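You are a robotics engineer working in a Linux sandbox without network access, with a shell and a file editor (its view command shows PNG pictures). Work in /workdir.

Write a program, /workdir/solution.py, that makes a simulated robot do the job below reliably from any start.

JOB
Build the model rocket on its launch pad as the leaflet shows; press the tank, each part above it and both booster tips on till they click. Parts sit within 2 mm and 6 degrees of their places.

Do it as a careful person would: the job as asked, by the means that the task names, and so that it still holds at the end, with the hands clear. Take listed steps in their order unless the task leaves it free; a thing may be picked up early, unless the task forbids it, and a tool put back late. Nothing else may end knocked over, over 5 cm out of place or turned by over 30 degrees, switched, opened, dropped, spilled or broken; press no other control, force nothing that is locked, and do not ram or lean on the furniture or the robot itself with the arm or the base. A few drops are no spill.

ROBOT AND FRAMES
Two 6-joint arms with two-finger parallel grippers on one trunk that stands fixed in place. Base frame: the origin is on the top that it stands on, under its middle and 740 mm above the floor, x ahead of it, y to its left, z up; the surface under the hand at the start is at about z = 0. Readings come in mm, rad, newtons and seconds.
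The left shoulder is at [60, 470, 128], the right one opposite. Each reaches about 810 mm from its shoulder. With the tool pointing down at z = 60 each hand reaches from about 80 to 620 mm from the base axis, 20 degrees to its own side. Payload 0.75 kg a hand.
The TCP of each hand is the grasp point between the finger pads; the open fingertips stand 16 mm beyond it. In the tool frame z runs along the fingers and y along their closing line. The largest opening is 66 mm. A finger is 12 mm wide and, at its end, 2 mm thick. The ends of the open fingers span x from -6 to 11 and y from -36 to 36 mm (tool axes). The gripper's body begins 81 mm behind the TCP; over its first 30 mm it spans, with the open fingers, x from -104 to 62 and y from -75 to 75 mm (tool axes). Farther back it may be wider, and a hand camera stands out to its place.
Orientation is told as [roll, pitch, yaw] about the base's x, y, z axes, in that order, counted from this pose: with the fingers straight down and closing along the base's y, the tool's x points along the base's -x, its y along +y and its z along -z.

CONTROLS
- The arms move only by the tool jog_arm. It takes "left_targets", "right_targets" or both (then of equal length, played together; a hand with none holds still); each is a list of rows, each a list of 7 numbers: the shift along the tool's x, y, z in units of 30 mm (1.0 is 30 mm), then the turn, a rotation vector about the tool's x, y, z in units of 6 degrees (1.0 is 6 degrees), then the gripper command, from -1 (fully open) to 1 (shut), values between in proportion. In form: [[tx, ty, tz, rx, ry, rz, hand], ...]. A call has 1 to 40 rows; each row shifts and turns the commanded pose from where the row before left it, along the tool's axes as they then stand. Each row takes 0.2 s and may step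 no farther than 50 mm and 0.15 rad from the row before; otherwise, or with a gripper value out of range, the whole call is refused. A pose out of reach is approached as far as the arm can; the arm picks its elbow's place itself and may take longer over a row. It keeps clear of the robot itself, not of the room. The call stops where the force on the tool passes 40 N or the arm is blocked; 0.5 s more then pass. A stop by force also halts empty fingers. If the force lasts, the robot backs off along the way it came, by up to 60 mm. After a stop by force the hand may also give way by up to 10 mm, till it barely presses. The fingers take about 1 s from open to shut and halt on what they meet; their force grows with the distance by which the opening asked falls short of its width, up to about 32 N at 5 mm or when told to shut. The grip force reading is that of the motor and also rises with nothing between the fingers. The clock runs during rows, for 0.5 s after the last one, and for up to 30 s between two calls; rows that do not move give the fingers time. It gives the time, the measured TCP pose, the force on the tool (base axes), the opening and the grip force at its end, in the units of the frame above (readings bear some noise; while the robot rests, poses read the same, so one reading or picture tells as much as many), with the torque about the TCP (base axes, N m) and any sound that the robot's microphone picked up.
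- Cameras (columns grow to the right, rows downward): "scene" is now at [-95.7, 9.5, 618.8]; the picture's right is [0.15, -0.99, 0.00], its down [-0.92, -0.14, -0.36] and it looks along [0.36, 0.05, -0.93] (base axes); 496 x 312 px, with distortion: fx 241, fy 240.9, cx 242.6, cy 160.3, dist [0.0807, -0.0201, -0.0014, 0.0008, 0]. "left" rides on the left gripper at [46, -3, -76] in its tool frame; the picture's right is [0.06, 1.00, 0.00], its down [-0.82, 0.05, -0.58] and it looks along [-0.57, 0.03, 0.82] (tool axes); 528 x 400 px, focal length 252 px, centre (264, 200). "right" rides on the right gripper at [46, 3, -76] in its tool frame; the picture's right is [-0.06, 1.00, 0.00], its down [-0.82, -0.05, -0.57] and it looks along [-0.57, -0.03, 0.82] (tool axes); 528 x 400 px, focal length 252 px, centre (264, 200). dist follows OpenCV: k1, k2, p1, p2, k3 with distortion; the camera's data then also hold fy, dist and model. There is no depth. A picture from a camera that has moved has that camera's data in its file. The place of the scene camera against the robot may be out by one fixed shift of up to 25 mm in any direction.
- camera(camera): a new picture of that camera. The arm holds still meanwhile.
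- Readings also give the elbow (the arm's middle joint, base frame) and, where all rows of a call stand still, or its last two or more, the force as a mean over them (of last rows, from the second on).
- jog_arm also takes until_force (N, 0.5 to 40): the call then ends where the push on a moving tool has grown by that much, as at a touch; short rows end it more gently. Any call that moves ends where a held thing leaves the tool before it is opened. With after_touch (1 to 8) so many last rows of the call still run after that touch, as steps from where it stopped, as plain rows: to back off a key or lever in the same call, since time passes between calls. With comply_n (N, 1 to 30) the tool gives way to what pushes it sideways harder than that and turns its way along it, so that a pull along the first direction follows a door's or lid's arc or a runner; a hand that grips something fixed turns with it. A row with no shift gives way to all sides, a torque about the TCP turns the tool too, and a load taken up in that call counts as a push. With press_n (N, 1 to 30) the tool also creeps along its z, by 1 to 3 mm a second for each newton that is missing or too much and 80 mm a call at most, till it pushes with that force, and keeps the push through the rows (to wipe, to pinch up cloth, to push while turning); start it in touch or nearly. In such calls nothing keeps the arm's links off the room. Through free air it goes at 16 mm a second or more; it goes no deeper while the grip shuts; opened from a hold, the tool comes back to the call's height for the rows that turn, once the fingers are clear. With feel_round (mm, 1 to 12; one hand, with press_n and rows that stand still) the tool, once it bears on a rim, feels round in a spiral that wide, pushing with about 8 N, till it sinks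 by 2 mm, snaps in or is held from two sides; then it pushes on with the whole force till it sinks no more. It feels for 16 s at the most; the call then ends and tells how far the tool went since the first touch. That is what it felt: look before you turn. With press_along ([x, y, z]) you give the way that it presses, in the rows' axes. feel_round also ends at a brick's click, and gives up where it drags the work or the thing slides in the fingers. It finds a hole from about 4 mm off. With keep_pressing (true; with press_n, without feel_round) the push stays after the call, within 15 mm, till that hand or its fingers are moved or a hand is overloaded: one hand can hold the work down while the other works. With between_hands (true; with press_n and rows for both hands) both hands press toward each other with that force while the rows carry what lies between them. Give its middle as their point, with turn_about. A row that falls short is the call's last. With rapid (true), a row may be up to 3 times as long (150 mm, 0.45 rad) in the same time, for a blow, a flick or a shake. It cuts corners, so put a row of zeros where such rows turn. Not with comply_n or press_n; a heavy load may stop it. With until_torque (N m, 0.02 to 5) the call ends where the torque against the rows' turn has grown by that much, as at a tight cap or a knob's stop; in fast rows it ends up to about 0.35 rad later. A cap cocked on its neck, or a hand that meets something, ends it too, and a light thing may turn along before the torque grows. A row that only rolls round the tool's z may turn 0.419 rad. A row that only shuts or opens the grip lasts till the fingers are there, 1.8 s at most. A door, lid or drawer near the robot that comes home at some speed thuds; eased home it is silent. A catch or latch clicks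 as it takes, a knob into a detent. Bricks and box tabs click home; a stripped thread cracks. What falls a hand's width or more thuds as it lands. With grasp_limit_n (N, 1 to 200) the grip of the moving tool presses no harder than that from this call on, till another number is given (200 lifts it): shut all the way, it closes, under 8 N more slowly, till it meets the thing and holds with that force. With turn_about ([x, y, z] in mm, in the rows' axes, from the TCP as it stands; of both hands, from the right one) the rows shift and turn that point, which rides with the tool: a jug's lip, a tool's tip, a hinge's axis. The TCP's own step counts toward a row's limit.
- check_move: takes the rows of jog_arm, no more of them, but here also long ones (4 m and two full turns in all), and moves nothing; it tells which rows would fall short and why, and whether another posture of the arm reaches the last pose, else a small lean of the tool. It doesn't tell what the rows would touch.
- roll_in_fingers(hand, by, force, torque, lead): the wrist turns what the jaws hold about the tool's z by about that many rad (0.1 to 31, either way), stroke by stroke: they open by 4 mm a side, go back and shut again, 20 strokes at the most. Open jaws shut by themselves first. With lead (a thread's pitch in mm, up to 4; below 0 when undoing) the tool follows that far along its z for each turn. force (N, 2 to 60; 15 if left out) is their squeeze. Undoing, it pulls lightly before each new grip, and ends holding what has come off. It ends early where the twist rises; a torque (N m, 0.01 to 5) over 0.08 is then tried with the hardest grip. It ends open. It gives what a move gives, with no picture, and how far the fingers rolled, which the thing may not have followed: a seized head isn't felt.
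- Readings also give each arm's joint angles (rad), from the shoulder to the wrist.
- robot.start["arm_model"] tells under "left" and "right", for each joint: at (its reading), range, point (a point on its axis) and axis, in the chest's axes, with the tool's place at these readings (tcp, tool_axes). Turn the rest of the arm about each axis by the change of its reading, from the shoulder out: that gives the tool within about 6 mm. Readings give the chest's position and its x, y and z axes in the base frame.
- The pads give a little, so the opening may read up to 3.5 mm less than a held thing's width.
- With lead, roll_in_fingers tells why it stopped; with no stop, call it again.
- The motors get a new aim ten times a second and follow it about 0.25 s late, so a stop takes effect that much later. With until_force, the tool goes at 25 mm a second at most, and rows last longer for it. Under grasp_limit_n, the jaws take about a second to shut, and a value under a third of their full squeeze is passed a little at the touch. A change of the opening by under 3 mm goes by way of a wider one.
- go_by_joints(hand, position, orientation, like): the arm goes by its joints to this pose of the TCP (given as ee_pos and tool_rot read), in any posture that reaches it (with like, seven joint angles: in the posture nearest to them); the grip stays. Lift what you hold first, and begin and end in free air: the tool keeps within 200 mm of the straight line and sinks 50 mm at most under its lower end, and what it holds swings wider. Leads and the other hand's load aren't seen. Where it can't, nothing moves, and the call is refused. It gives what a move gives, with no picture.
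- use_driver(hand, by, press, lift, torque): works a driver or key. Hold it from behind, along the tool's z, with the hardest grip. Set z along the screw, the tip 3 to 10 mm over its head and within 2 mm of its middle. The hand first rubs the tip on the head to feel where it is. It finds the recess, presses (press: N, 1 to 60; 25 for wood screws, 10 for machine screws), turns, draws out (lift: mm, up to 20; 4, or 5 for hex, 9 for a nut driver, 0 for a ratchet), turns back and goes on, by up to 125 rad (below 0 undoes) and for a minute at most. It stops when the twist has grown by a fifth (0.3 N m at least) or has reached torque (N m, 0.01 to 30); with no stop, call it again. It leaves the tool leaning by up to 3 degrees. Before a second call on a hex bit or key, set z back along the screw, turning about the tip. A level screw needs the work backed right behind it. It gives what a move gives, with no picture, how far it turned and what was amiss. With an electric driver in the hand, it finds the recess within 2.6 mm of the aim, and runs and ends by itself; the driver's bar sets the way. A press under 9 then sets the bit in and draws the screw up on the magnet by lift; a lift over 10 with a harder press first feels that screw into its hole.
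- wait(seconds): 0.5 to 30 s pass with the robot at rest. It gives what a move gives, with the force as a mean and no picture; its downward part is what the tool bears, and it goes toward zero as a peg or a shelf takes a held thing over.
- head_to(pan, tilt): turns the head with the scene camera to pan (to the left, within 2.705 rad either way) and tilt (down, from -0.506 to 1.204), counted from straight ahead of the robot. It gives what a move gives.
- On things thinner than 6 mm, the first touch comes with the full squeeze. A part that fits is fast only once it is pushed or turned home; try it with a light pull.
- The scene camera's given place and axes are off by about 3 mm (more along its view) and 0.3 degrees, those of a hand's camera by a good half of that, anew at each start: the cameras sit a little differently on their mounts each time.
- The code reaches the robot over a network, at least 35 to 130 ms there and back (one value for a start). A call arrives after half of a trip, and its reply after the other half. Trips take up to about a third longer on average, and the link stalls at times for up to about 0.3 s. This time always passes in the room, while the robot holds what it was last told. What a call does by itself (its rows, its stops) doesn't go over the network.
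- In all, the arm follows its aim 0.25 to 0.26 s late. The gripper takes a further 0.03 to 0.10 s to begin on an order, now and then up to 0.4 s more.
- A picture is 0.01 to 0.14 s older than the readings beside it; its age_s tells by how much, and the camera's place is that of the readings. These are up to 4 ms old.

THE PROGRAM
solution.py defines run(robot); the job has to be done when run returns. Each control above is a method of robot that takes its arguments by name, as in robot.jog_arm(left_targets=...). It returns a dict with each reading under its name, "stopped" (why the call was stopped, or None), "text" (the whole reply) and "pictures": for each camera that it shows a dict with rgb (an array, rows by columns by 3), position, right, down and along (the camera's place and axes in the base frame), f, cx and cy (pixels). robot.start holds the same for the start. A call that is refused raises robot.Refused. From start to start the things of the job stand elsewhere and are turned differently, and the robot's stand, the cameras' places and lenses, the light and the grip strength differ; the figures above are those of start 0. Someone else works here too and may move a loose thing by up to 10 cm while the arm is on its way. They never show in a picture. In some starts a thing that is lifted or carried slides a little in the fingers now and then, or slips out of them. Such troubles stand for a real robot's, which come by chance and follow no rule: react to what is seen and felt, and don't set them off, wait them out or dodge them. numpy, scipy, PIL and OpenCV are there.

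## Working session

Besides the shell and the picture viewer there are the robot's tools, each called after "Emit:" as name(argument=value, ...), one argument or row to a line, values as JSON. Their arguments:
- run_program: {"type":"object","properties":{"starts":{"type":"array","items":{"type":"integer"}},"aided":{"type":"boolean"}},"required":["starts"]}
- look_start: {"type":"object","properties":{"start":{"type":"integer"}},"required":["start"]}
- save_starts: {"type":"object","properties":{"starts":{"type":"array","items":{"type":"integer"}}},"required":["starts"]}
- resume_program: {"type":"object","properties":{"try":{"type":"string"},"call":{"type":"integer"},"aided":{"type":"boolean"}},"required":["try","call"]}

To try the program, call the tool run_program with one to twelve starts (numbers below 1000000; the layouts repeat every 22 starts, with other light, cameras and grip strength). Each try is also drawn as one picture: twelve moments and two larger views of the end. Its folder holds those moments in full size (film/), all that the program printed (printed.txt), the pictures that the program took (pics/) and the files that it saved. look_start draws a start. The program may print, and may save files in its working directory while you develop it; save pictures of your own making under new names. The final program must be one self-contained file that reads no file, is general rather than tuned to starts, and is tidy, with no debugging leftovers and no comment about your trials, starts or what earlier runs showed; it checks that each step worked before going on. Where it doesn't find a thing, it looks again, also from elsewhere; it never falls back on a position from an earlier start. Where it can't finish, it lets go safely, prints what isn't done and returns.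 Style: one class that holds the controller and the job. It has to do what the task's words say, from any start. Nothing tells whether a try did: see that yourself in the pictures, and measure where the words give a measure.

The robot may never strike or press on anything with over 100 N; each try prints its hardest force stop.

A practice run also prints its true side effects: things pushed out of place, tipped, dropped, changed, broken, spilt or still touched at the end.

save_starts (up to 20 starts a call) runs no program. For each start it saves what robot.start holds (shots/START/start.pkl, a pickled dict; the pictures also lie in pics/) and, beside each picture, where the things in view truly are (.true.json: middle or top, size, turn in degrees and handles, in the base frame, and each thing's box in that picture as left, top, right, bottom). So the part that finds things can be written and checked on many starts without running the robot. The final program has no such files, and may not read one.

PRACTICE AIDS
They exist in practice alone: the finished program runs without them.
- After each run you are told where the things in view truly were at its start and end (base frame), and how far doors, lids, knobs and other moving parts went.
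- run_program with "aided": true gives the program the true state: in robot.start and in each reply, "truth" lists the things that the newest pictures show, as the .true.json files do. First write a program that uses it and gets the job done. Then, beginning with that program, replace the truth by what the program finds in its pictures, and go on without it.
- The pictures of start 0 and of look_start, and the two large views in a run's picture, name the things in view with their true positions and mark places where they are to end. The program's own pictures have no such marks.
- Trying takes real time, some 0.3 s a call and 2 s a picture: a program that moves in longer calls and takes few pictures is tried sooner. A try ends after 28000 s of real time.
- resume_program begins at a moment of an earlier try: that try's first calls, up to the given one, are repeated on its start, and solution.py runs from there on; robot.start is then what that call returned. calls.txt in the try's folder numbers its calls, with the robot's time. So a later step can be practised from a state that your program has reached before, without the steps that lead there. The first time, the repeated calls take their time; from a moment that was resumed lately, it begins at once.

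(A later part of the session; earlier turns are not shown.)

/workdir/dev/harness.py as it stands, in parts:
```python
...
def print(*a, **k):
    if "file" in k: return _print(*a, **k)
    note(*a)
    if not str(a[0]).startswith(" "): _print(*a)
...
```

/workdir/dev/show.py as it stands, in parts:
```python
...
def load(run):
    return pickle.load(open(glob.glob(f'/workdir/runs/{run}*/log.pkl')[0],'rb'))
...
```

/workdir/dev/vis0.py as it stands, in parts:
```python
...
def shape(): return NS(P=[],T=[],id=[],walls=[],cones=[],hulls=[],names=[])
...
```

```bash
cd /workdir; cat src/c_vision.py src/d_colour.py; cat dev/show.py
```

```text
# ------------------------------------------------------------------------------------ vision

def camera_frame(picture):
    axes = np.c_[picture["right"], picture["down"], picture["along"]]
    return pose(Rotation.from_matrix(axes).as_matrix(), picture["position"])


def make_view(picture, frame):
    """A picture with its camera's frame; `blockers` lists what hides things as (shape, frame, margin)."""
    return Record(image=cv2.GaussianBlur(picture["rgb"].astype(np.float32), (0, 0), 0.6), frame=frame,
                  focal=np.array([picture["f"], picture.get("fy", picture["f"])]),
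                  centre=np.array([picture["cx"], picture["cy"]]) - 0.5,
                  distortion=picture.get("dist"), blockers=[], colours=None, edges=None)


def project(view, points):
    """Pixels of points in the base frame; what lies behind the camera falls far outside."""
    local = (points - view.frame[:3, 3]) @ view.frame[:3, :3]
    flat = np.where(local[..., 2:] > 10, local[..., :2] / np.maximum(local[..., 2:], 10), 9.0)
    if view.distortion is not None:
        k1, k2, p1, p2, k3 = view.distortion
        x, y = flat[..., :1], flat[..., 1:]
        square = np.minimum(x * x + y * y, 3.0)
        flat = (flat * (1 + square * (k1 + square * (k2 + square * k3)) + 2 * (p1 * y + p2 * x))
                + square * np.array([p2, p1]))
    return flat * view.focal + view.centre


def in_picture(view, pixels, margin=3):
    height, width = view.image.shape[:2]
    return ((pixels > margin) & (pixels < np.array([width, height]) - 1 - margin)).all(-1)


def hidden_by(shape, points, eye, margin=-0.25):
    """Which of the points the shape, grown by a margin, hides from the eye (all in its frame)."""
    rays = eye - points
    hidden = np.zeros(len(points), bool)
    if len(shape.cones):
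        cx, cy, r0, z0, r1, z1, bore = shape.cones.T[:, None, :]
        x, y, z = points[:, :1] - cx, points[:, 1:2] - cy, points[:, 2:]
        dx, dy, dz = rays[:, :1], rays[:, 1:2], rays[:, 2:] + 1e-9
        ends = (z0 - max(margin, -0.05) - z) / dz, (z1 + max(margin, -0.05) - z) / dz
        first, last = np.maximum(np.minimum(*ends), 0), np.minimum(np.maximum(*ends), 1)

        def radius(t):
            return np.hypot(x + t * dx, y + t * dy)

        run, slope = dx * dx + dy * dy + 1e-9, (r1 - r0) / (z1 - z0)
        nearest, gain = -(x * dx + y * dy) / run, slope * dz
        deepest = nearest + gain * radius(nearest) / np.sqrt(run * np.maximum(run - gain ** 2, 1e-9))
        deepest = np.clip(deepest, first, last)
        inside = radius(deepest) < r0 + slope * (z + deepest * dz - z0) + margin
        off_bore = np.maximum(radius(first), radius(last)) > bore - margin * (bore > 0)
        hidden |= ((last > first) & inside & off_bore).any(1)
    for hull in shape.hulls:
        approach = rays @ hull[:, :3].T + 1e-12
        t = (margin - points @ hull[:, :3].T - hull[:, 3]) / approach
        hidden |= np.where(approach < 0, t, 0).max(1).clip(0) < np.where(approach > 0, t, 1).min(1).clip(None, 1)
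    return hidden


def unblocked(view, points):
    """Which of the points (base frame) lie in the picture with no blocker in front of them."""
    free = in_picture(view, project(view, points))
    for shape, frame, margin in view.blockers:
        back = inverse(frame)
        free[free] = ~hidden_by(shape, apply(back, points[free]), apply(back, view.frame[:3, 3]), margin)
    return free


def visible_edges(view, shape, frame):
    """The edge and outline samples that the view shows, and their tangents, in the shape's frame."""
    eye = apply(inverse(frame), view.frame[:3, 3])
    centres, (radii, heights, slopes) = shape.walls[:, :2], shape.walls[:, 2:].T
    toward = eye[:2] - centres
    cosine = (radii + slopes * (eye[2] - heights)) / (np.hypot(*toward.T) + 1e-9)
    points, tangents, seen = [shape.points], [shape.tangents], np.abs(cosine) < 1
    for side in (1, -1) if seen.any() else ():
        angles = np.arctan2(toward[seen, 1], toward[seen, 0]) + side * np.arccos(cosine[seen])
        outward = np.c_[np.cos(angles), np.sin(angles)]
        outline = np.c_[centres[seen] + outward * radii[seen, None], heights[seen]]
        walked = np.cumsum(np.linalg.norm(np.diff(outline, axis=0, prepend=outline[:1]), axis=1))
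        spaced = np.unique(walked // SAMPLE_SPACING, return_index=True)[1]
        along = np.cross(np.c_[outward, -slopes[seen]], eye - outline)[spaced]
        points.append(outline[spaced])
        tangents.append(along / np.linalg.norm(along, axis=1, keepdims=True))
    points, tangents = np.vstack(points), np.vstack(tangents)
    shown = unblocked(view, apply(frame, points))
    shown[shown] = ~hidden_by(shape, points[shown], eye)
    return points[shown], tangents[shown]


def edge_normals(view, points, tangents):
    """Pixels of edge samples (base frame) and the edges' normals in the picture."""
    pixels = project(view, points)
    along = project(view, points + 0.01 * tangents) - pixels
    return pixels, along[:, ::-1] * (1, -1) / (np.linalg.norm(along, axis=1, keepdims=True) + 1e-12)


def edge_maps(view):
    """How clearly each pixel has an edge across each of eight directions: a coarse and a fine stack."""
    if view.edges is None:
        across, down = (cv2.Sobel(view.image, -1, *order) / 8 for order in ((1, 0), (0, 1)))
        xx, xy, yy = (np.einsum("ijk,ijk->ij", a, b) for a, b in ((across, across), (across, down), (down, down)))
        clarity, heading = (xx + yy) / (xx + yy + 16), np.arctan2(2 * xy, xx - yy)
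        layers = [clarity * (0.5 + 0.5 * np.cos(heading - index * np.pi / 4)) ** 6 for index in range(8)]
        view.edges = [np.array([cv2.GaussianBlur(layer, (0, 0), blur) - cv2.blur(layer, (25, 25)) for layer in layers])
                      for blur in (2.5, 1.0)]
    return view.edges


def scatter_search(view, shape, frame, covariance):
    """Tries the shape at many frames scattered by the covariance and gives the one that suits best."""
    points, tangents = visible_edges(view, shape, frame)
    if len(points) < 12:
        return frame
    turn, stride = frame[:3, :3], len(points) // 130 + 1
    normals = edge_normals(view, apply(frame, points[::stride]), tangents[::stride] @ turn.T)[1]
    layers = np.round(np.arctan2(normals[:, 1], normals[:, 0]) * 8 / np.pi).astype(int) % 8
    coarse, fine = edge_maps(view)
    spread, chance, best = np.linalg.cholesky(covariance), np.random.default_rng(0), np.zeros((1, 6))
    for count, scale, maps in ((2000, 1.4, coarse), (800, 0.35, coarse), (800, 0.15, fine)):
        draws = np.resize(best, (count, 6)) + scale * chance.standard_normal((count, 6))
        twists = draws @ spread.T
        placed = Rotation.from_rotvec(twists[:, 3:]).as_matrix() @ turn @ points[::stride].T
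        pixels = project(view, placed.transpose(0, 2, 1) + (frame[:3, 3] + twists[:, :3])[:, None])
        columns, rows = np.clip(pixels + 0.5, 0, np.array(maps.shape[:0:-1]) - 1).astype(int).T
        scores = maps[layers[:, None], rows, columns].mean(0) - 0.0005 * (draws ** 2).sum(1)
        best = draws[np.argsort(-scores)[:20]]
    return nudge(frame, spread @ best[0])


def edges_across(view, pixels, normals, reach):
    """Offsets and weights of the strongest picture edges along each normal."""
    steps = np.arange(-reach - 1, reach + 1.01, 0.5)
    profile = 0
    for aside in (-1, 0, 1):
        grid = (pixels + aside * normals[:, ::-1] * (-1, 1))[:, None] + steps[:, None] * normals[:, None]
        profile = profile + cv2.remap(view.image, grid.astype(np.float32), None, cv2.INTER_CUBIC,
                                      borderMode=cv2.BORDER_REPLICATE) / 3
    contrast = np.linalg.norm(profile[:, 2:] - profile[:, :-2], axis=2)
    before, here, after = contrast[:, :-2], contrast[:, 1:-1], contrast[:, 2:]
    strongest = cv2.dilate(contrast, np.ones((1, 11), np.uint8))[:, 1:-1] + 1e-6
    weights = ((here > before) & (here >= after)) * here ** 2 / (here ** 2 + 36) * (here / strongest) ** 2
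    offsets = steps[2:-2] + 0.25 * (before - after) / np.minimum(before - 2 * here + after, -1e-6)
    best = np.argsort(-weights, 1)[:, :5]
    return np.take_along_axis(offsets, best, 1), np.take_along_axis(weights, best, 1)


def fit_edges(view, shape, start, expected, covariance, blurs=(4, 2, 1, 0.5)):
    """Moves a shape from `start` till its edges lie on those of the picture.

    `expected` and `covariance` are the prior. The result has the frame, the share of edges that
    matched (score), and the picture's own information matrix and pull about the frame's origin.
    """
    frame, prior = start, np.linalg.inv(covariance)
    for blur in blurs:
        points, tangents = visible_edges(view, shape, frame)
        if len(points) < 12:
            return Record(frame=frame, score=0.0, matched=0.0, shown=len(points))
        placed = apply(frame, points)
        pixels, normals = edge_normals(view, placed, tangents @ frame[:3, :3].T)
        offsets, strengths = edges_across(view, pixels, normals, np.ceil(2.5 * blur + 1))
        local = apply(inverse(view.frame), placed)
        slopes = np.c_[normals, -(normals * local[:, :2]).sum(1) / local[:, 2]] * view.focal[0] / local[:, 2:]
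        slopes = slopes @ view.frame[:3, :3].T
        jacobian = np.c_[slopes, np.cross(placed - frame[:3, 3], slopes)]
        for _ in range(5):
            gaps = offsets - ((project(view, apply(frame, points)) - pixels) * normals).sum(1)[:, None]
            shares = strengths * np.exp(-0.5 * (gaps / blur) ** 2)
            total = shares.sum(1)
            weights = total / (total + 0.1)
            weighted = jacobian.T * weights / (2 * blur) ** 2
            information, pull = weighted @ jacobian, weighted @ ((shares * gaps).sum(1) / (total + 1e-9))
            step = np.linalg.solve(information + prior, pull + prior @ twist_between(frame, expected))
            frame = nudge(frame, step)
    return Record(frame=frame, score=weights.mean(), matched=weights.sum(), shown=len(points),
                  information=information, pull=pull - information @ step)


def best_fit(view, shape, expected, covariance):
    """The better of the fits from the expected frame and from the best of a scattered search."""
    fits = [fit_edges(view, shape, expected, expected, covariance),
            fit_edges(view, shape, scatter_search(view, shape, expected, covariance), expected, covariance, (2, 1, 0.5))]
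    return max(fits, key=lambda fit: fit.score)


def ramp(values, low, high):
    return np.clip((values - low) / (high - low), 0, 1)


def colour_masks(view):
    """How well each pixel has each part colour, judged against the colour of the table."""
    if view.colours is None:
        logs = np.log(view.image + 3)
        green = logs[..., 1] - np.maximum(logs[..., 0], logs[..., 2]) - (view.image[..., 1] < 45)
        logs = logs - np.median(logs[green > np.percentile(green, 96) - 0.08], 0)
        light, redness, blueness = logs.mean(2), logs[..., 0] - logs[..., 1], logs[..., 2] - logs[..., 1]
        dull = ramp(np.hypot(redness - 0.16, blueness - 0.12), 0.4, 0.25)
        pale = dull * ramp(0.8 * redness + 0.6 * blueness, 0.06, 0.13) * ramp(light, -0.7, -0.45)
        view.colours = {
            "table": ramp(np.hypot(redness, blueness), 0.13, 0.07) * ramp(light, -0.8, -0.5),
            "pale": pale,
            "white": pale * ramp(light, -0.1, 0.25),
            "grey": pale * ramp(light, 0.5, 0.3),
            "black": dull * ramp(light, -0.45, -0.65),
            "red": ramp(redness, 0.4, 0.7) * ramp(blueness, -0.5, -0.25),
            "orange": ramp(redness, 0.25, 0.45) * ramp(blueness, -0.2, -0.5),
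            "blue": ramp(blueness - redness, 0.3, 0.8),
        }
    return view.colours


def fill_outline(image, pixels, value):
    outline = cv2.convexHull(np.round(pixels.clip(-2000, 2000) * 16).astype(np.int32))
    cv2.fillConvexPoly(image, outline, value, shift=4)


def covered_by(view, things):
    """Which pixels lie within the outlines of these things."""
    covered = np.zeros(view.image.shape[:2], np.uint8)
    for thing in things:
        for _, corners in thing.shape.patches:
            pixels = project(view, apply(thing.frame, corners))
            if in_picture(view, pixels, -300).all():
                fill_outline(covered, pixels, 1)
    return covered > 0


def without(view, things, weights=1.0):
    """The colour masks, weighted, with the outlines of these things wiped out."""
    keep = (~covered_by(view, things) * weights).astype(np.float32)
    return {colour: mask * keep for colour, mask in colour_masks(view).items()}


def changes(view, earlier):
    """Which pixels differ between two pictures from the same place."""
    ratios = np.log((view.image + 20) / (earlier.image + 20))
    return np.abs(ratios - np.median(ratios, (0, 1))).max(2) > 0.1


def colour_share(view, shape, frame):
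    """How well the colours inside the shape's outline agree with it; glare may turn black grey."""
    masks, shares = colour_masks(view), []
    for colour, corners in shape.patches:
        points = apply(frame, 0.65 * corners + 0.35 * corners.mean(0))
        columns, rows = project(view, points[unblocked(view, points)]).round().astype(int).T
        allowed = {each for each, _ in shape.patches} | {{"white": "pale", "grey": "pale", "black": "grey"}.get(colour, colour)}
        shares += list(np.sum([masks[each][rows, columns] for each in allowed], 0).clip(0, 1))
    return np.mean(shares) if len(shares) > 9 else 1.0


def is_good(view, shape, fit, score):
    return fit.score > score and fit.matched > 18 and colour_share(view, shape, fit.frame) > 0.5


def colour_templates(shape, frame, eye, level, half, cell):
    """Per colour, the weights for the shape as the eye sees it against the plane z = level."""
    labels = np.zeros((2 * half + 1, 2 * half + 1), np.uint8)
    patches = [(colour, apply(frame, corners)) for colour, corners in shape.patches]
    colours = sorted({colour for colour, _ in patches})
    for colour, corners in sorted(patches, key=lambda patch: patch[1][:, 2].max()):
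        cast = eye + (corners - eye) * (eye[2] - level) / np.maximum(eye[2] - corners[:, 2:], 20)
        fill_outline(labels, (cast - apply(frame, shape.middle))[:, :2] / cell + half, colours.index(colour) + 1)
    inside = (labels > 0).astype(np.uint8)
    ring = (cv2.dilate(inside, np.ones((7, 7))) - cv2.dilate(inside, np.ones((3, 3)))).astype(np.float32)
    templates = [(colour, (labels == index + 1) / max(inside.sum(), 1)) for index, colour in enumerate(colours)]
    if "table" in colours:
        return templates
    main = shape.patches[-1][0]
    return templates + [("pale" if main in ("white", "grey") else main, -ring / max(ring.sum(), 1))]


def colour_search(view, masks, shape, rests, area):
    """Places where the shape, in one of its rests, matches the colours: (score, frame), best first.

    All rests have the same height; `area` is (x from, x to, y from, y to) for the shape's middle.
    """
    eye, level = view.frame[:3, 3], apply(rests[0], shape.middle)[2]
    cell = max(1.5, shape.radius / 30, (eye[2] - level) / 300)
    half = int(1.3 * shape.radius / cell) + 5
    tile = int(max((eye[2] - level) / 7, shape.radius) / cell)
    xs = area[0] + cell * np.arange(-half, (area[1] - area[0]) / cell + half + tile)
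    ys = area[2] + cell * np.arange(-half, (area[3] - area[2]) / cell + half + tile)
    pixels = project(view, np.stack(np.meshgrid(xs, ys, [level]), -1)[:, :, 0]).astype(np.float32)
    flat = {colour: cv2.remap(mask, pixels, None, cv2.INTER_LINEAR) for colour, mask in masks.items()}
    blob = flat[shape.patches[-1][0]]
    blob = cv2.GaussianBlur(blob, (0, 0), half / 5) - cv2.GaussianBlur(blob, (0, 0), half / 2)
    tiles = sorted((-blob[row:row + tile, column:column + tile].max(), row, column)
                   for row in range(half, len(ys) - half - tile, tile)
                   for column in range(half, len(xs) - half - tile, tile))

    def match(row, column, rest):
        window = np.s_[row - half:row + tile + half, column - half:column + tile + half]
        frame = shift((xs[column + tile // 2], ys[row + tile // 2], level) - apply(rest, shape.middle)) @ rest
        scores = sum(cv2.matchTemplate(flat[colour][window], weights.astype(np.float32), cv2.TM_CCORR)
                     for colour, weights in colour_templates(shape, frame, eye, level, half, cell))
        _, score, _, best = cv2.minMaxLoc(scores)
        return score, shift([*(np.array(best) - tile // 2) * cell, 0]) @ frame

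    tiles = [place[1:] for place in tiles[:max(10, 40 // len(rests))]]
    if len(rests) > 3:
        tiles = sorted(tiles, key=lambda place: -max(match(*place, rest)[0] for rest in rests[::3]))[:4]
    return sorted((match(*place, rest) for place in tiles for rest in rests), key=lambda found: -found[0])


# show.py RUN n1 n2 ... : pictures of these calls with the fitted models drawn
from util import *
def load(run):
    return pickle.load(open(glob.glob(f'/workdir/runs/{run}*/log.pkl')[0],'rb'))
def picture(log,n):
    for e in log:
        if e[0]=='call' and e[1]==n and e[4].get('pictures'):
            c=e[3].get('camera') or list(e[4]['pictures'])[0]
            p=dict(e[4]['pictures'][c]); p['rgb']=cv2.imdecode(p['rgb'],1); return p
def shape_of(d):
    if d['kind']=='pad': return joined([(SHAPES['pad'],np.eye(4))]+[(SHAPES[m[0]],m[1]) for m in d['mounted']])
    return SHAPES[d['kind']]
if __name__=='__main__':
    args=[a for a in sys.argv[2:] if a[0]!='-']; flags=[a for a in sys.argv[2:] if a[0]=='-']
    ims=[];labs=[]; run=sys.argv[1]; log=load(run)
    for a in args:
        if ':' in a: run,a=a.split(':'); log=load(run)
        n=int(a); p=picture(log,n); fits=[e[3] for e in log if e[0]=='fit' and e[1]==n]
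        v=make_view(p,fits[-1]['cam'] if fits else camera_frame(p)); v.image=p['rgb'].astype(np.float32)
        items=[(shape_of(d),d['frame']) for d in fits]
        if fits: v.blockers=[(fingers_shape(fits[-1]['width']),fits[-1]['tool'],0)]
        h,w=v.image.shape[:2]
        if '-raw' in flags or not items: im=np.ascontiguousarray(p['rgb'][::-1,::-1,::-1]) if fits else p['rgb'][...,::-1]
        else: im=draw(v,items,box=None if '-z' in flags else (0,0,w,h),z=4 if '-z' in flags else 2)
        ims.append(im); labs.append(f"{n} "+' '.join(f"{d['kind']}:{d['ok']}" for d in fits))
    cols=1 if len(ims)==1 else 2 if len(ims)<=4 else 3 if len(ims)<=9 else 4
    tile(ims,'/workdir/pics/show.png',cols,{1:1056,2:700,3:528,4:400}[cols],labs)
```

```bash
cd /workdir/dev; cat > calls.py <<'E'
# calls.py RUN a b : prints calls a..b
import pickle,sys,glob,numpy as np
np.set_printoptions(suppress=True,precision=2,linewidth=200)
log=pickle.load(open(glob.glob(f'/workdir/runs/{sys.argv[1]}/log.pkl')[0],'rb'))
a,b=int(sys.argv[2]),int(sys.argv[3])
for e in log:
    if e[0]=='call' and a<=e[1]<=b:
        k,d=e[3],e[4]
        h='left' if 'left_targets' in k or k.get('hand')=='left' or k.get('camera')=='left' else 'right'
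        rows=k.get(h+'_targets')
        print(e[1],e[2],h,len(rows) if rows else '', 't',d.get('time'),d.get(h+'_ee_pos'),'F',d.get(h+'_wrist_force'),'w',d.get(h+'_grip_width'),d.get(h+'_gripper_force'),np.array(d.get(h+'_joint angles',[])))
        if '-t' in sys.argv: print(d['text'])
E
python calls.py 014_start10 204 210; python calls.py 014_start10 207 207 -t; python calls.py 014_start6 112 118; python calls.py 014_start4 451 457;  python calls.py 014_start4 505 516; python calls.py 014_start1 405 415
```

```text
204 camera right  t None None F None w None None []
205 jog_arm right 2 t 329.7 [373.1, -412.0, 41.2] F [3.6, 1.5, 5.6] w 51.0 23.0 [ 0.22  0.06  0.    2.17 -0.07  0.9  -0.35]
206 jog_arm right 3 t 330.9 [370.8, -413.3, 64.7] F [0.4, 0.7, -7.0] w 51.0 22.7 [ 0.21  0.01  0.    2.14 -0.07  0.98 -0.35]
207 jog_arm right 17 t 333.0 [372.6, -403.8, 150.2] F [8.9, 1.9, 1.7] w 0.0 11.8 [ 0.25 -0.1   0.    1.95 -0.07  1.29 -0.27]
208 go_by_joints right  t 333.8 [372.9, -403.9, 150.1] F [4.9, 1.7, 2.0] w 0.0 12.5 [ 0.25 -0.1   0.    1.95 -0.07  1.28 -0.28]
209 jog_arm right 10 t 336.5 [293.5, -478.4, 242.6] F [7.1, 1.8, 3.3] w 0.0 11.5 [ 0.03 -0.43  0.    1.94 -0.08  1.61  0.03]
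210 jog_arm right 2 t 338.3 [292.1, -479.2, 242.4] F [5.9, -0.1, 3.8] w 65.9 0.0 [ 0.03 -0.43  0.    1.95 -0.08  1.61  0.03]
207 jog_arm right 17 t 333.0 [372.6, -403.8, 150.2] F [8.9, 1.9, 1.7] w 0.0 11.8 [ 0.25 -0.1   0.    1.95 -0.07  1.29 -0.27]
time: 333.0
left_ee_pos: [284.3, 477.9, 236.8]
left_tool_rot: [0.038, -0.007, 0.08]
left_wrist_force: [3.2, 0.3, 1.2]
left_ft_torque: [-0.01, 0.12, 0.01]
left_grip_width: 65.9
left_gripper_force: 0.1
left_joint angles: [-0.002, -0.447, 0.0, 1.977, -0.038, 1.609, 0.077]
left_elbow: [-16.5, 469.6, 421.6]
right_ee_pos: [372.6, -403.8, 150.2]
right_tool_rot: [-0.061, 0.012, 0.538]
right_wrist_force: [8.9, 1.9, 1.7]
right_ft_torque: [0.02, 0.09, -0.14]
right_grip_width: 0.0
right_gripper_force: 11.8
right_joint angles: [0.246, -0.098, 0.0, 1.95, -0.065, 1.286, -0.274]
right_elbow: [87.8, -464.1, 430.6]
right joints allow a turn about the tool's z of: [3.316, -2.793]
chest position: [0.0, 0.0, 127.9]
chest axes: [[1.0, 0.0, 0.0], [0.0, 1.0, 0.0], [0.0, 0.0, 1.0]]
head pan, tilt: [-0.002, 1.201]
stopped in row 7 (right hand): the held thing left the tool; the commanded pose is now the measured one
112 camera right  t None None F None w None None []
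113 jog_arm right 38 t 233.3 [3.4, -24.5, 379.6] F [5.0, -10.8, -7.5] w 64.1 0.0 [ 1.99  0.46  0.    0.54 -0.8   2.04  1.09]
114 go_by_joints right  t 234.2 [3.3, -24.4, 379.9] F [-1.6, 4.2, 2.6] w 64.1 0.0 [ 1.99  0.46  0.    0.54 -0.8   2.04  1.09]
115 jog_arm right 29 t 237.4 [76.0, -118.0, 466.7] F [0.6, -3.3, -7.4] w 64.1 0.1 [ 1.88  0.24  0.    0.51 -0.87  2.2   0.81]
116 go_by_joints right  t 238.3 [75.4, -115.8, 464.3] F [-4.1, 11.2, 12.6] w 64.1 0.1 [ 1.88  0.24  0.    0.53 -0.86  2.19  0.82]
117 jog_arm right 23 t 239.8 [138.2, -137.3, 457.9] F [-1.6, 5.8, 4.4] w 64.1 0.1 [ 1.67  0.17  0.    0.62 -0.74  2.2   0.74]
118 go_by_joints right  t 240.7 [138.1, -137.3, 457.8] F [0.8, -1.3, -1.9] w 64.1 0.0 [ 1.67  0.17  0.    0.62 -0.74  2.2   0.74]
451 camera right  t None None F None w None None []
452 jog_arm right 2 t 733.1 [111.9, -203.5, 67.2] F [-1.4, -0.4, 4.5] w 58.0 0.1 [ 1.36 -0.21  0.    2.38  0.03  0.83  0.02]
453 jog_arm right 5 t 734.8 [115.9, -205.1, 17.6] F [0.2, -2.4, 14.8] w 57.6 0.0 [ 1.35 -0.08  0.    2.46  0.03  0.62  0.01]
454 jog_arm right 2 t 735.8 [115.3, -205.0, 17.7] F [-1.0, -13.9, 19.7] w 56.8 0.1 [ 1.36 -0.08  0.    2.46  0.02  0.62  0.02]
455 jog_arm right 2 t 736.8 [115.1, -204.8, 17.7] F [1.1, -23.1, 26.3] w 56.6 0.0 [ 1.36 -0.08  0.    2.46  0.02  0.62  0.02]
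456 jog_arm right 2 t 738.1 [116.3, -205.0, 17.9] F [1.1, -0.2, 1.8] w 58.7 0.0 [ 1.35 -0.08  0.    2.46  0.02  0.63  0.01]
457 go_by_joints right  t 739.4 [115.8, -205.2, 18.0] F [-1.6, -0.7, -2.3] w 56.2 0.1 [ 1.35 -0.08  0.    2.46  0.02  0.63  0.01]
505 camera right  t None None F None w None None []
506 jog_arm right 2 t 822.1 [115.8, -206.4, 66.0] F [1.5, 1.0, 4.4] w 58.3 0.1 [ 1.42 -0.19  0.    2.36 -0.09  0.88  0.69]
507 jog_arm right 5 t 823.8 [117.7, -206.1, 17.4] F [-0.3, -4.7, 19.8] w 56.6 0.1 [ 1.42 -0.06  0.    2.43 -0.14  0.68  0.74]
508 jog_arm right 2 t 824.8 [117.6, -206.1, 17.4] F [0.2, -5.9, 19.5] w 56.6 0.0 [ 1.42 -0.06  0.    2.43 -0.14  0.68  0.74]
509 jog_arm right 2 t 825.8 [117.6, -206.2, 17.4] F [-2.3, -6.9, 23.3] w 56.6 0.0 [ 1.42 -0.06  0.    2.43 -0.14  0.68  0.75]
510 jog_arm right 2 t 826.8 [117.4, -206.0, 17.3] F [-5.0, -9.4, 31.8] w 56.3 0.1 [ 1.42 -0.06  0.    2.43 -0.14  0.68  0.75]
511 jog_arm right 2 t 827.8 [117.5, -206.0, 17.3] F [-6.6, -8.2, 31.3] w 56.3 0.0 [ 1.42 -0.06  0.    2.43 -0.13  0.68  0.74]
512 camera right  t None None F None w None None []
513 jog_arm right 2 t 829.2 [117.5, -206.1, 17.3] F [-3.2, -15.6, 32.1] w 56.3 0.1 [ 1.42 -0.06  0.    2.43 -0.14  0.68  0.75]
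514 jog_arm right 2 t 830.1 [118.4, -206.4, 17.8] F [1.0, -0.9, 3.9] w 48.6 0.0 [ 1.42 -0.06  0.    2.43 -0.15  0.68  0.77]
515 go_by_joints right  t 830.9 [118.5, -206.5, 17.8] F [0.0, 1.0, -1.4] w 49.1 0.0 [ 1.42 -0.06  0.    2.43 -0.15  0.68  0.77]
516 jog_arm right 2 t 832.1 [118.3, -206.8, 17.9] F [0.5, -0.5, -0.4] w 36.0 22.3 [ 1.42 -0.06  0.    2.43 -0.15  0.69  0.77]
405 camera right  t None None F None w None None []
406 jog_arm right 2 t 630.4 [148.9, -299.8, 67.8] F [-1.4, 1.2, 3.6] w 57.6 0.0 [ 1.15 -0.54  0.    2.64 -0.07  0.86  0.04]
407 jog_arm right 5 t 632.0 [149.7, -301.8, 17.4] F [-0.8, -1.1, 7.0] w 57.4 0.1 [ 1.13 -0.38  0.    2.75 -0.08  0.59  0.03]
408 jog_arm right 2 t 633.0 [149.8, -301.7, 17.3] F [-4.8, -10.7, 22.1] w 58.0 0.4 [ 1.13 -0.38  0.    2.75 -0.08  0.59  0.03]
409 jog_arm right 2 t 634.0 [149.8, -301.8, 17.3] F [-7.5, -12.6, 32.4] w 58.2 1.0 [ 1.12 -0.38  0.    2.75 -0.07  0.59  0.01]
410 jog_arm right 2 t 635.0 [149.7, -301.6, 17.2] F [-5.6, -19.7, 27.4] w 58.2 0.8 [ 1.13 -0.37  0.    2.75 -0.08  0.59  0.03]
411 jog_arm right 2 t 636.0 [149.8, -301.5, 17.2] F [-0.1, -17.7, 31.4] w 58.2 0.8 [ 1.13 -0.37  0.    2.75 -0.09  0.59  0.03]
412 camera right  t None None F None w None None []
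413 jog_arm right 2 t 637.2 [149.2, -300.7, 17.4] F [-0.3, 0.8, 2.9] w 54.8 0.0 [ 1.14 -0.37  0.    2.75 -0.09  0.59  0.04]
414 go_by_joints right  t 638.0 [149.4, -300.9, 17.4] F [0.2, -1.0, 0.3] w 54.8 0.0 [ 1.14 -0.37  0.    2.75 -0.09  0.59  0.04]
415 jog_arm right 2 t 639.4 [149.4, -300.2, 17.6] F [0.6, 3.1, -1.0] w 36.0 23.1 [ 1.14 -0.37  0.    2.75 -0.09  0.58  0.04]
```

```bash
cd /workdir/dev; python calls.py 014_start12 143 158; python show.py 014_start12 146 152 158 302; grep -n "errors" ../runs/014_*/trace.txt | cut -c1-260
```

```text
143 jog_arm left 17 t 258.3 [96.5, 203.3, 118.6] F [1.0, 0.0, 3.3] w 66.1 0.2 [ 1.44 -0.23  0.    2.2  -0.    1.16  1.43]
144 camera left  t None None F None w None None []
145 jog_arm left 29 t 265.9 [129.1, 170.0, 88.5] F [0.8, -1.1, 4.1] w 66.1 0.1 [ 1.24 -0.02  0.    2.09  0.17  1.13 -1.98]
146 camera left  t None None F None w None None []
147 jog_arm left 33 t 273.8 [285.7, 475.6, 240.6] F [7.6, 0.1, 5.1] w 66.1 0.1 [-0.02 -0.44  0.    1.96 -0.01  1.62 -0.02]
148 camera right  t None None F None w None None []
149 jog_arm left 17 t 279.5 [95.2, 206.4, 118.3] F [1.2, -0.8, 4.8] w 66.1 0.1 [ 1.44 -0.23  0.    2.2   0.    1.17  1.42]
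150 camera left  t None None F None w None None []
151 jog_arm left 29 t 287.2 [130.9, 170.0, 88.2] F [0.7, -2.4, 3.8] w 66.1 0.0 [ 1.15  0.04  0.    2.05  0.32  1.22 -2.15]
152 camera left  t None None F None w None None []
153 jog_arm left 33 t 295.0 [288.1, 475.6, 242.2] F [4.6, -0.2, 2.7] w 66.1 0.2 [-0.02 -0.43  0.    1.95 -0.01  1.63 -0.02]
154 camera right  t None None F None w None None []
155 jog_arm left 17 t 300.2 [95.3, 206.3, 119.0] F [-0.6, -0.5, 4.7] w 66.1 0.0 [ 1.44 -0.24  0.    2.2   0.01  1.17  1.41]
156 camera left  t None None F None w None None []
157 jog_arm left 5 t 303.3 [137.6, 177.3, 88.5] F [-0.9, -1.6, 3.9] w 66.1 0.1 [ 1.31 -0.07  0.    2.13  0.    1.08  1.29]
158 camera left  t None None F None w None None []
../runs/014_start1/trace.txt:339:[439 t673] errors [ 0.1 -0.3 -0.3 -0.7  0.4  0.2  0.   0.2 -0.8  7.4 -1.1  0.   2.2  0.1 -0.5  0.1 -0.4  0.1] [-1.3 -0.7 -0.1  3.1  1.7  2.6  0.   0.9 -1.   0.1 -3.8  0.   5.2  0.6 -0.7 -0.  -0.2  0.7] cpu 95
../runs/014_start10/trace.txt:363:[487 t736] errors [ 0.8 -0.1 -0.3 -2.3  0.3  4.   0.   0.2  0.1 -0.8 -0.2 -0.   0.3 -0.4  0.6  0.1 -0.2  0.5] [-1.6 -0.5  0.3  4.3  1.3 -1.5  0.   0.2 -1.2  0.4 -2.8 -0.   2.2  3.3 -0.1  0.4  0.   0.1] cpu 102
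../runs/014_start11/trace.txt:333:[434 t656] errors [ 0.3  0.6 -0.6  0.3  1.8 -2.8  0.  -0.3 -0.1 -2.9 -0.4 -0.   2.6  0.  -1.3 -0.1 -0.2 -0.5] [ 1.  -0.   0.1 -2.3 -0.4  0.8  0.   0.4 -0.1 -1.9 -0.7 -0.   1.8 -1.  -0.8  0.  -0.3  0. ] cpu 88
../runs/014_start12/trace.txt:357:[472 t824] errors [ 0.5  0.3 -0.1 -0.4 -0.4  0.3  0.  -0.1 -0.1  3.  -4.8 -0.   0.  -0.9  0.2 -0.1 -0.1  0. ] [-1.  -0.7 -0.1  3.4 -0.   0.2  0.   0.8 -0.9 -0.4  1.8  0.   2.7 -0.4  0.7 -0.3 -0.2  0.3] cpu 126
../runs/014_start13/trace.txt:335:[439 t670] errors [ 0.3  0.5 -0.7 -0.1 -0.1  4.9  0.  -0.3  0.1 -1.9 -1.9 -0.  -0.9 -0.4  2.7  0.1 -0.   0.5] [-1.3 -0.1 -0.2  3.1 -0.3 -0.3  0.   0.   0.4  3.4 -1.9 -0.   3.1 -0.9 -1.6  0.1 -0.3 -0.3] cpu 93
../runs/014_start2/trace.txt:363:[471 t717] errors [ 0.2 -0.3  0.4 -0.9  0.2  4.   0.  -0.2 -0.7  0.7 -3.7  0.   0.1  1.  -0.8  0.2  0.1  0.7] [ 0.7  0.4 -0.3 -3.4  0.9 -0.4  0.  -0.1  0.7 -0.5  4.2 -0.  -0.4  2.7 -1.6 -0.1 -0.2 -0.1] cpu 100
../runs/014_start4/trace.txt:381:[539 t865] errors [ 0.7  0.7 -0.1  0.5  0.8 -2.6  0.  -0.2 -0.2 -0.9 -2.6 -0.   3.5  1.4 -3.6  0.2  0.3 -0.6] [ 1.5  0.1 -0.2 -2.8 -2.1  3.4  0.   0.6 -0.7 -0.2 -0.7  0.   2.4 -0.1 -1.6 -0.2  0.1  0.7] cpu 117
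../runs/014_start5/trace.txt:349:[458 t720] errors [-0.8  1.2 -0.2  3.8  0.1 -2.2  0.  -0.1  0.2 -4.4  4.8  0.   0.1 -1.2 -0.6  0.3 -0.1 -0.4] [ 0.1  0.5 -0.7  1.  -1.1 -1.5  0.   0.1 -0.2  1.1  0.6 -0.  -3.2 -2.  -0.4  0.2 -0.3 -0.7] cpu 118
../runs/014_start6/trace.txt:135:[146 t269] errors [ 0.8  0.1 -0.4 -4.1  0.5 -1.8  0.   0.2 -0.8  0.8  2.8 -0.   0.4  0.3 -0.9  0.1 -0.2 -0.3] [ 0.5  0.3 -0.4 -2.2  0.7  1.7  0.   0.5 -0.4  0.4 -0.   0.  -1.4 -1.3  0.2  0.  -0.   0.3] cpu 51
../runs/014_start7/trace.txt:334:[432 t645] errors [ 0.8  0.3 -0.4 -2.5  0.4  3.3  0.  -0.2 -0.2  3.2 -4.8  0.   1.5 -0.   0.2 -0.3 -0.2  0.6] [ 0.2  0.  -0.2 -1.6  1.4  1.3  0.   0.1 -0.6  0.1 -3.5 -0.   2.1  1.  -0.1 -0.3 -0.3  0.4] cpu 91
../runs/014_start8/trace.txt:341:[440 t673] errors [-1.4  0.3 -0.7  3.3  0.4  4.7  0.  -0.  -0.6  1.  -1.9 -0.   1.8 -1.2  1.4  0.1 -0.3  0.4] [ 0.2  0.6 -0.2 -1.7  1.8  0.9  0.  -0.4  0.4 -2.1 -3.   0.  -1.5 -2.8  3.9  0.1 -0.   0.2] cpu 97
../runs/014_start9/trace.txt:342:[439 t683] errors [ 0.3  0.2 -0.2 -0.   0.2  2.4  0.   0.2 -0.2  0.2  0.8  0.   1.1  0.8 -1.2 -0.1 -0.2  0.5] [-0.1 -0.1 -0.3  0.   0.   2.2  0.   0.3 -0.3  1.5 -1.4  0.  -1.7 -0.2 -0.9 -0.4 -0.2  0.4] cpu 102
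```

View /workdir/pics/show.png

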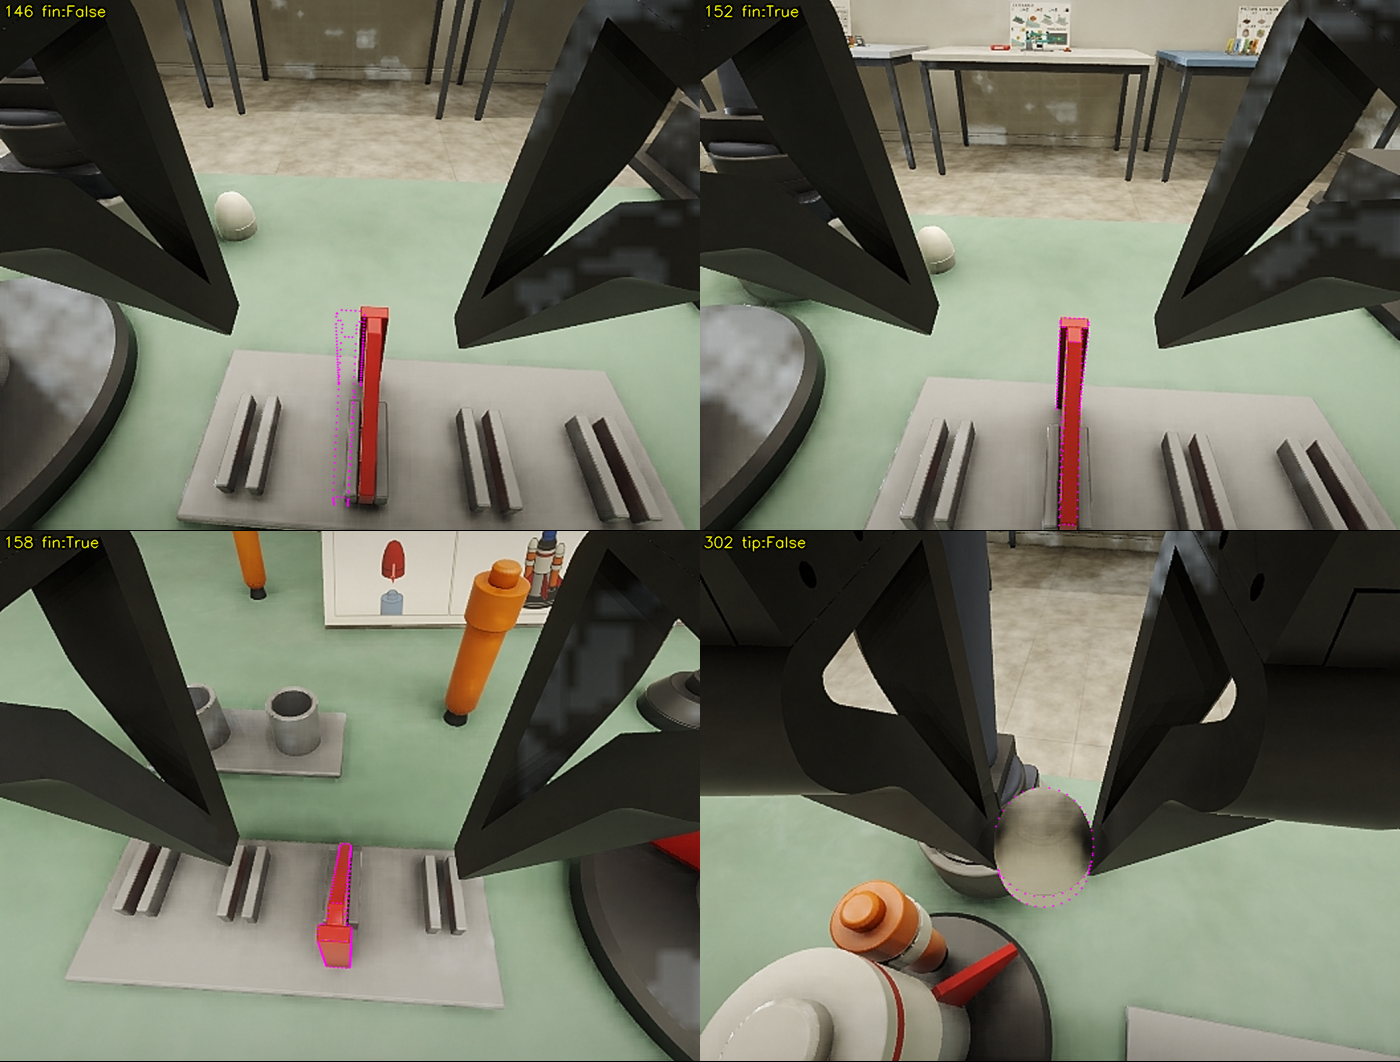

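```bash
cd /workdir; ls runs/014_start6/film; python - <<'E'
import cv2,glob
fs=sorted(glob.glob('/workdir/runs/014_start6/film/*'))
ims=[cv2.imread(f) for f in fs]
print([i.shape for i in ims])
import numpy as np
cv2.imwrite('/workdir/pics/show.png',np.hstack([cv2.resize(ims[k],(700,int(700*ims[k].shape[0]/ims[k].shape[1]))) for k in (9,10)]))
E
```

```text
00_0s.png
01_20s.png
02_45s.png
03_66s.png
04_83s.png
05_100s.png
06_125s.png
07_151s.png
08_175s.png
09_209s.png
10_238s.png
11_269s.png
[(400, 640, 3), (400, 640, 3), (400, 640, 3), (400, 640, 3), (400, 640, 3), (400, 640, 3), (400, 640, 3), (400, 640, 3), (400, 640, 3), (400, 640, 3), (400, 640, 3), (400, 640, 3)]
```

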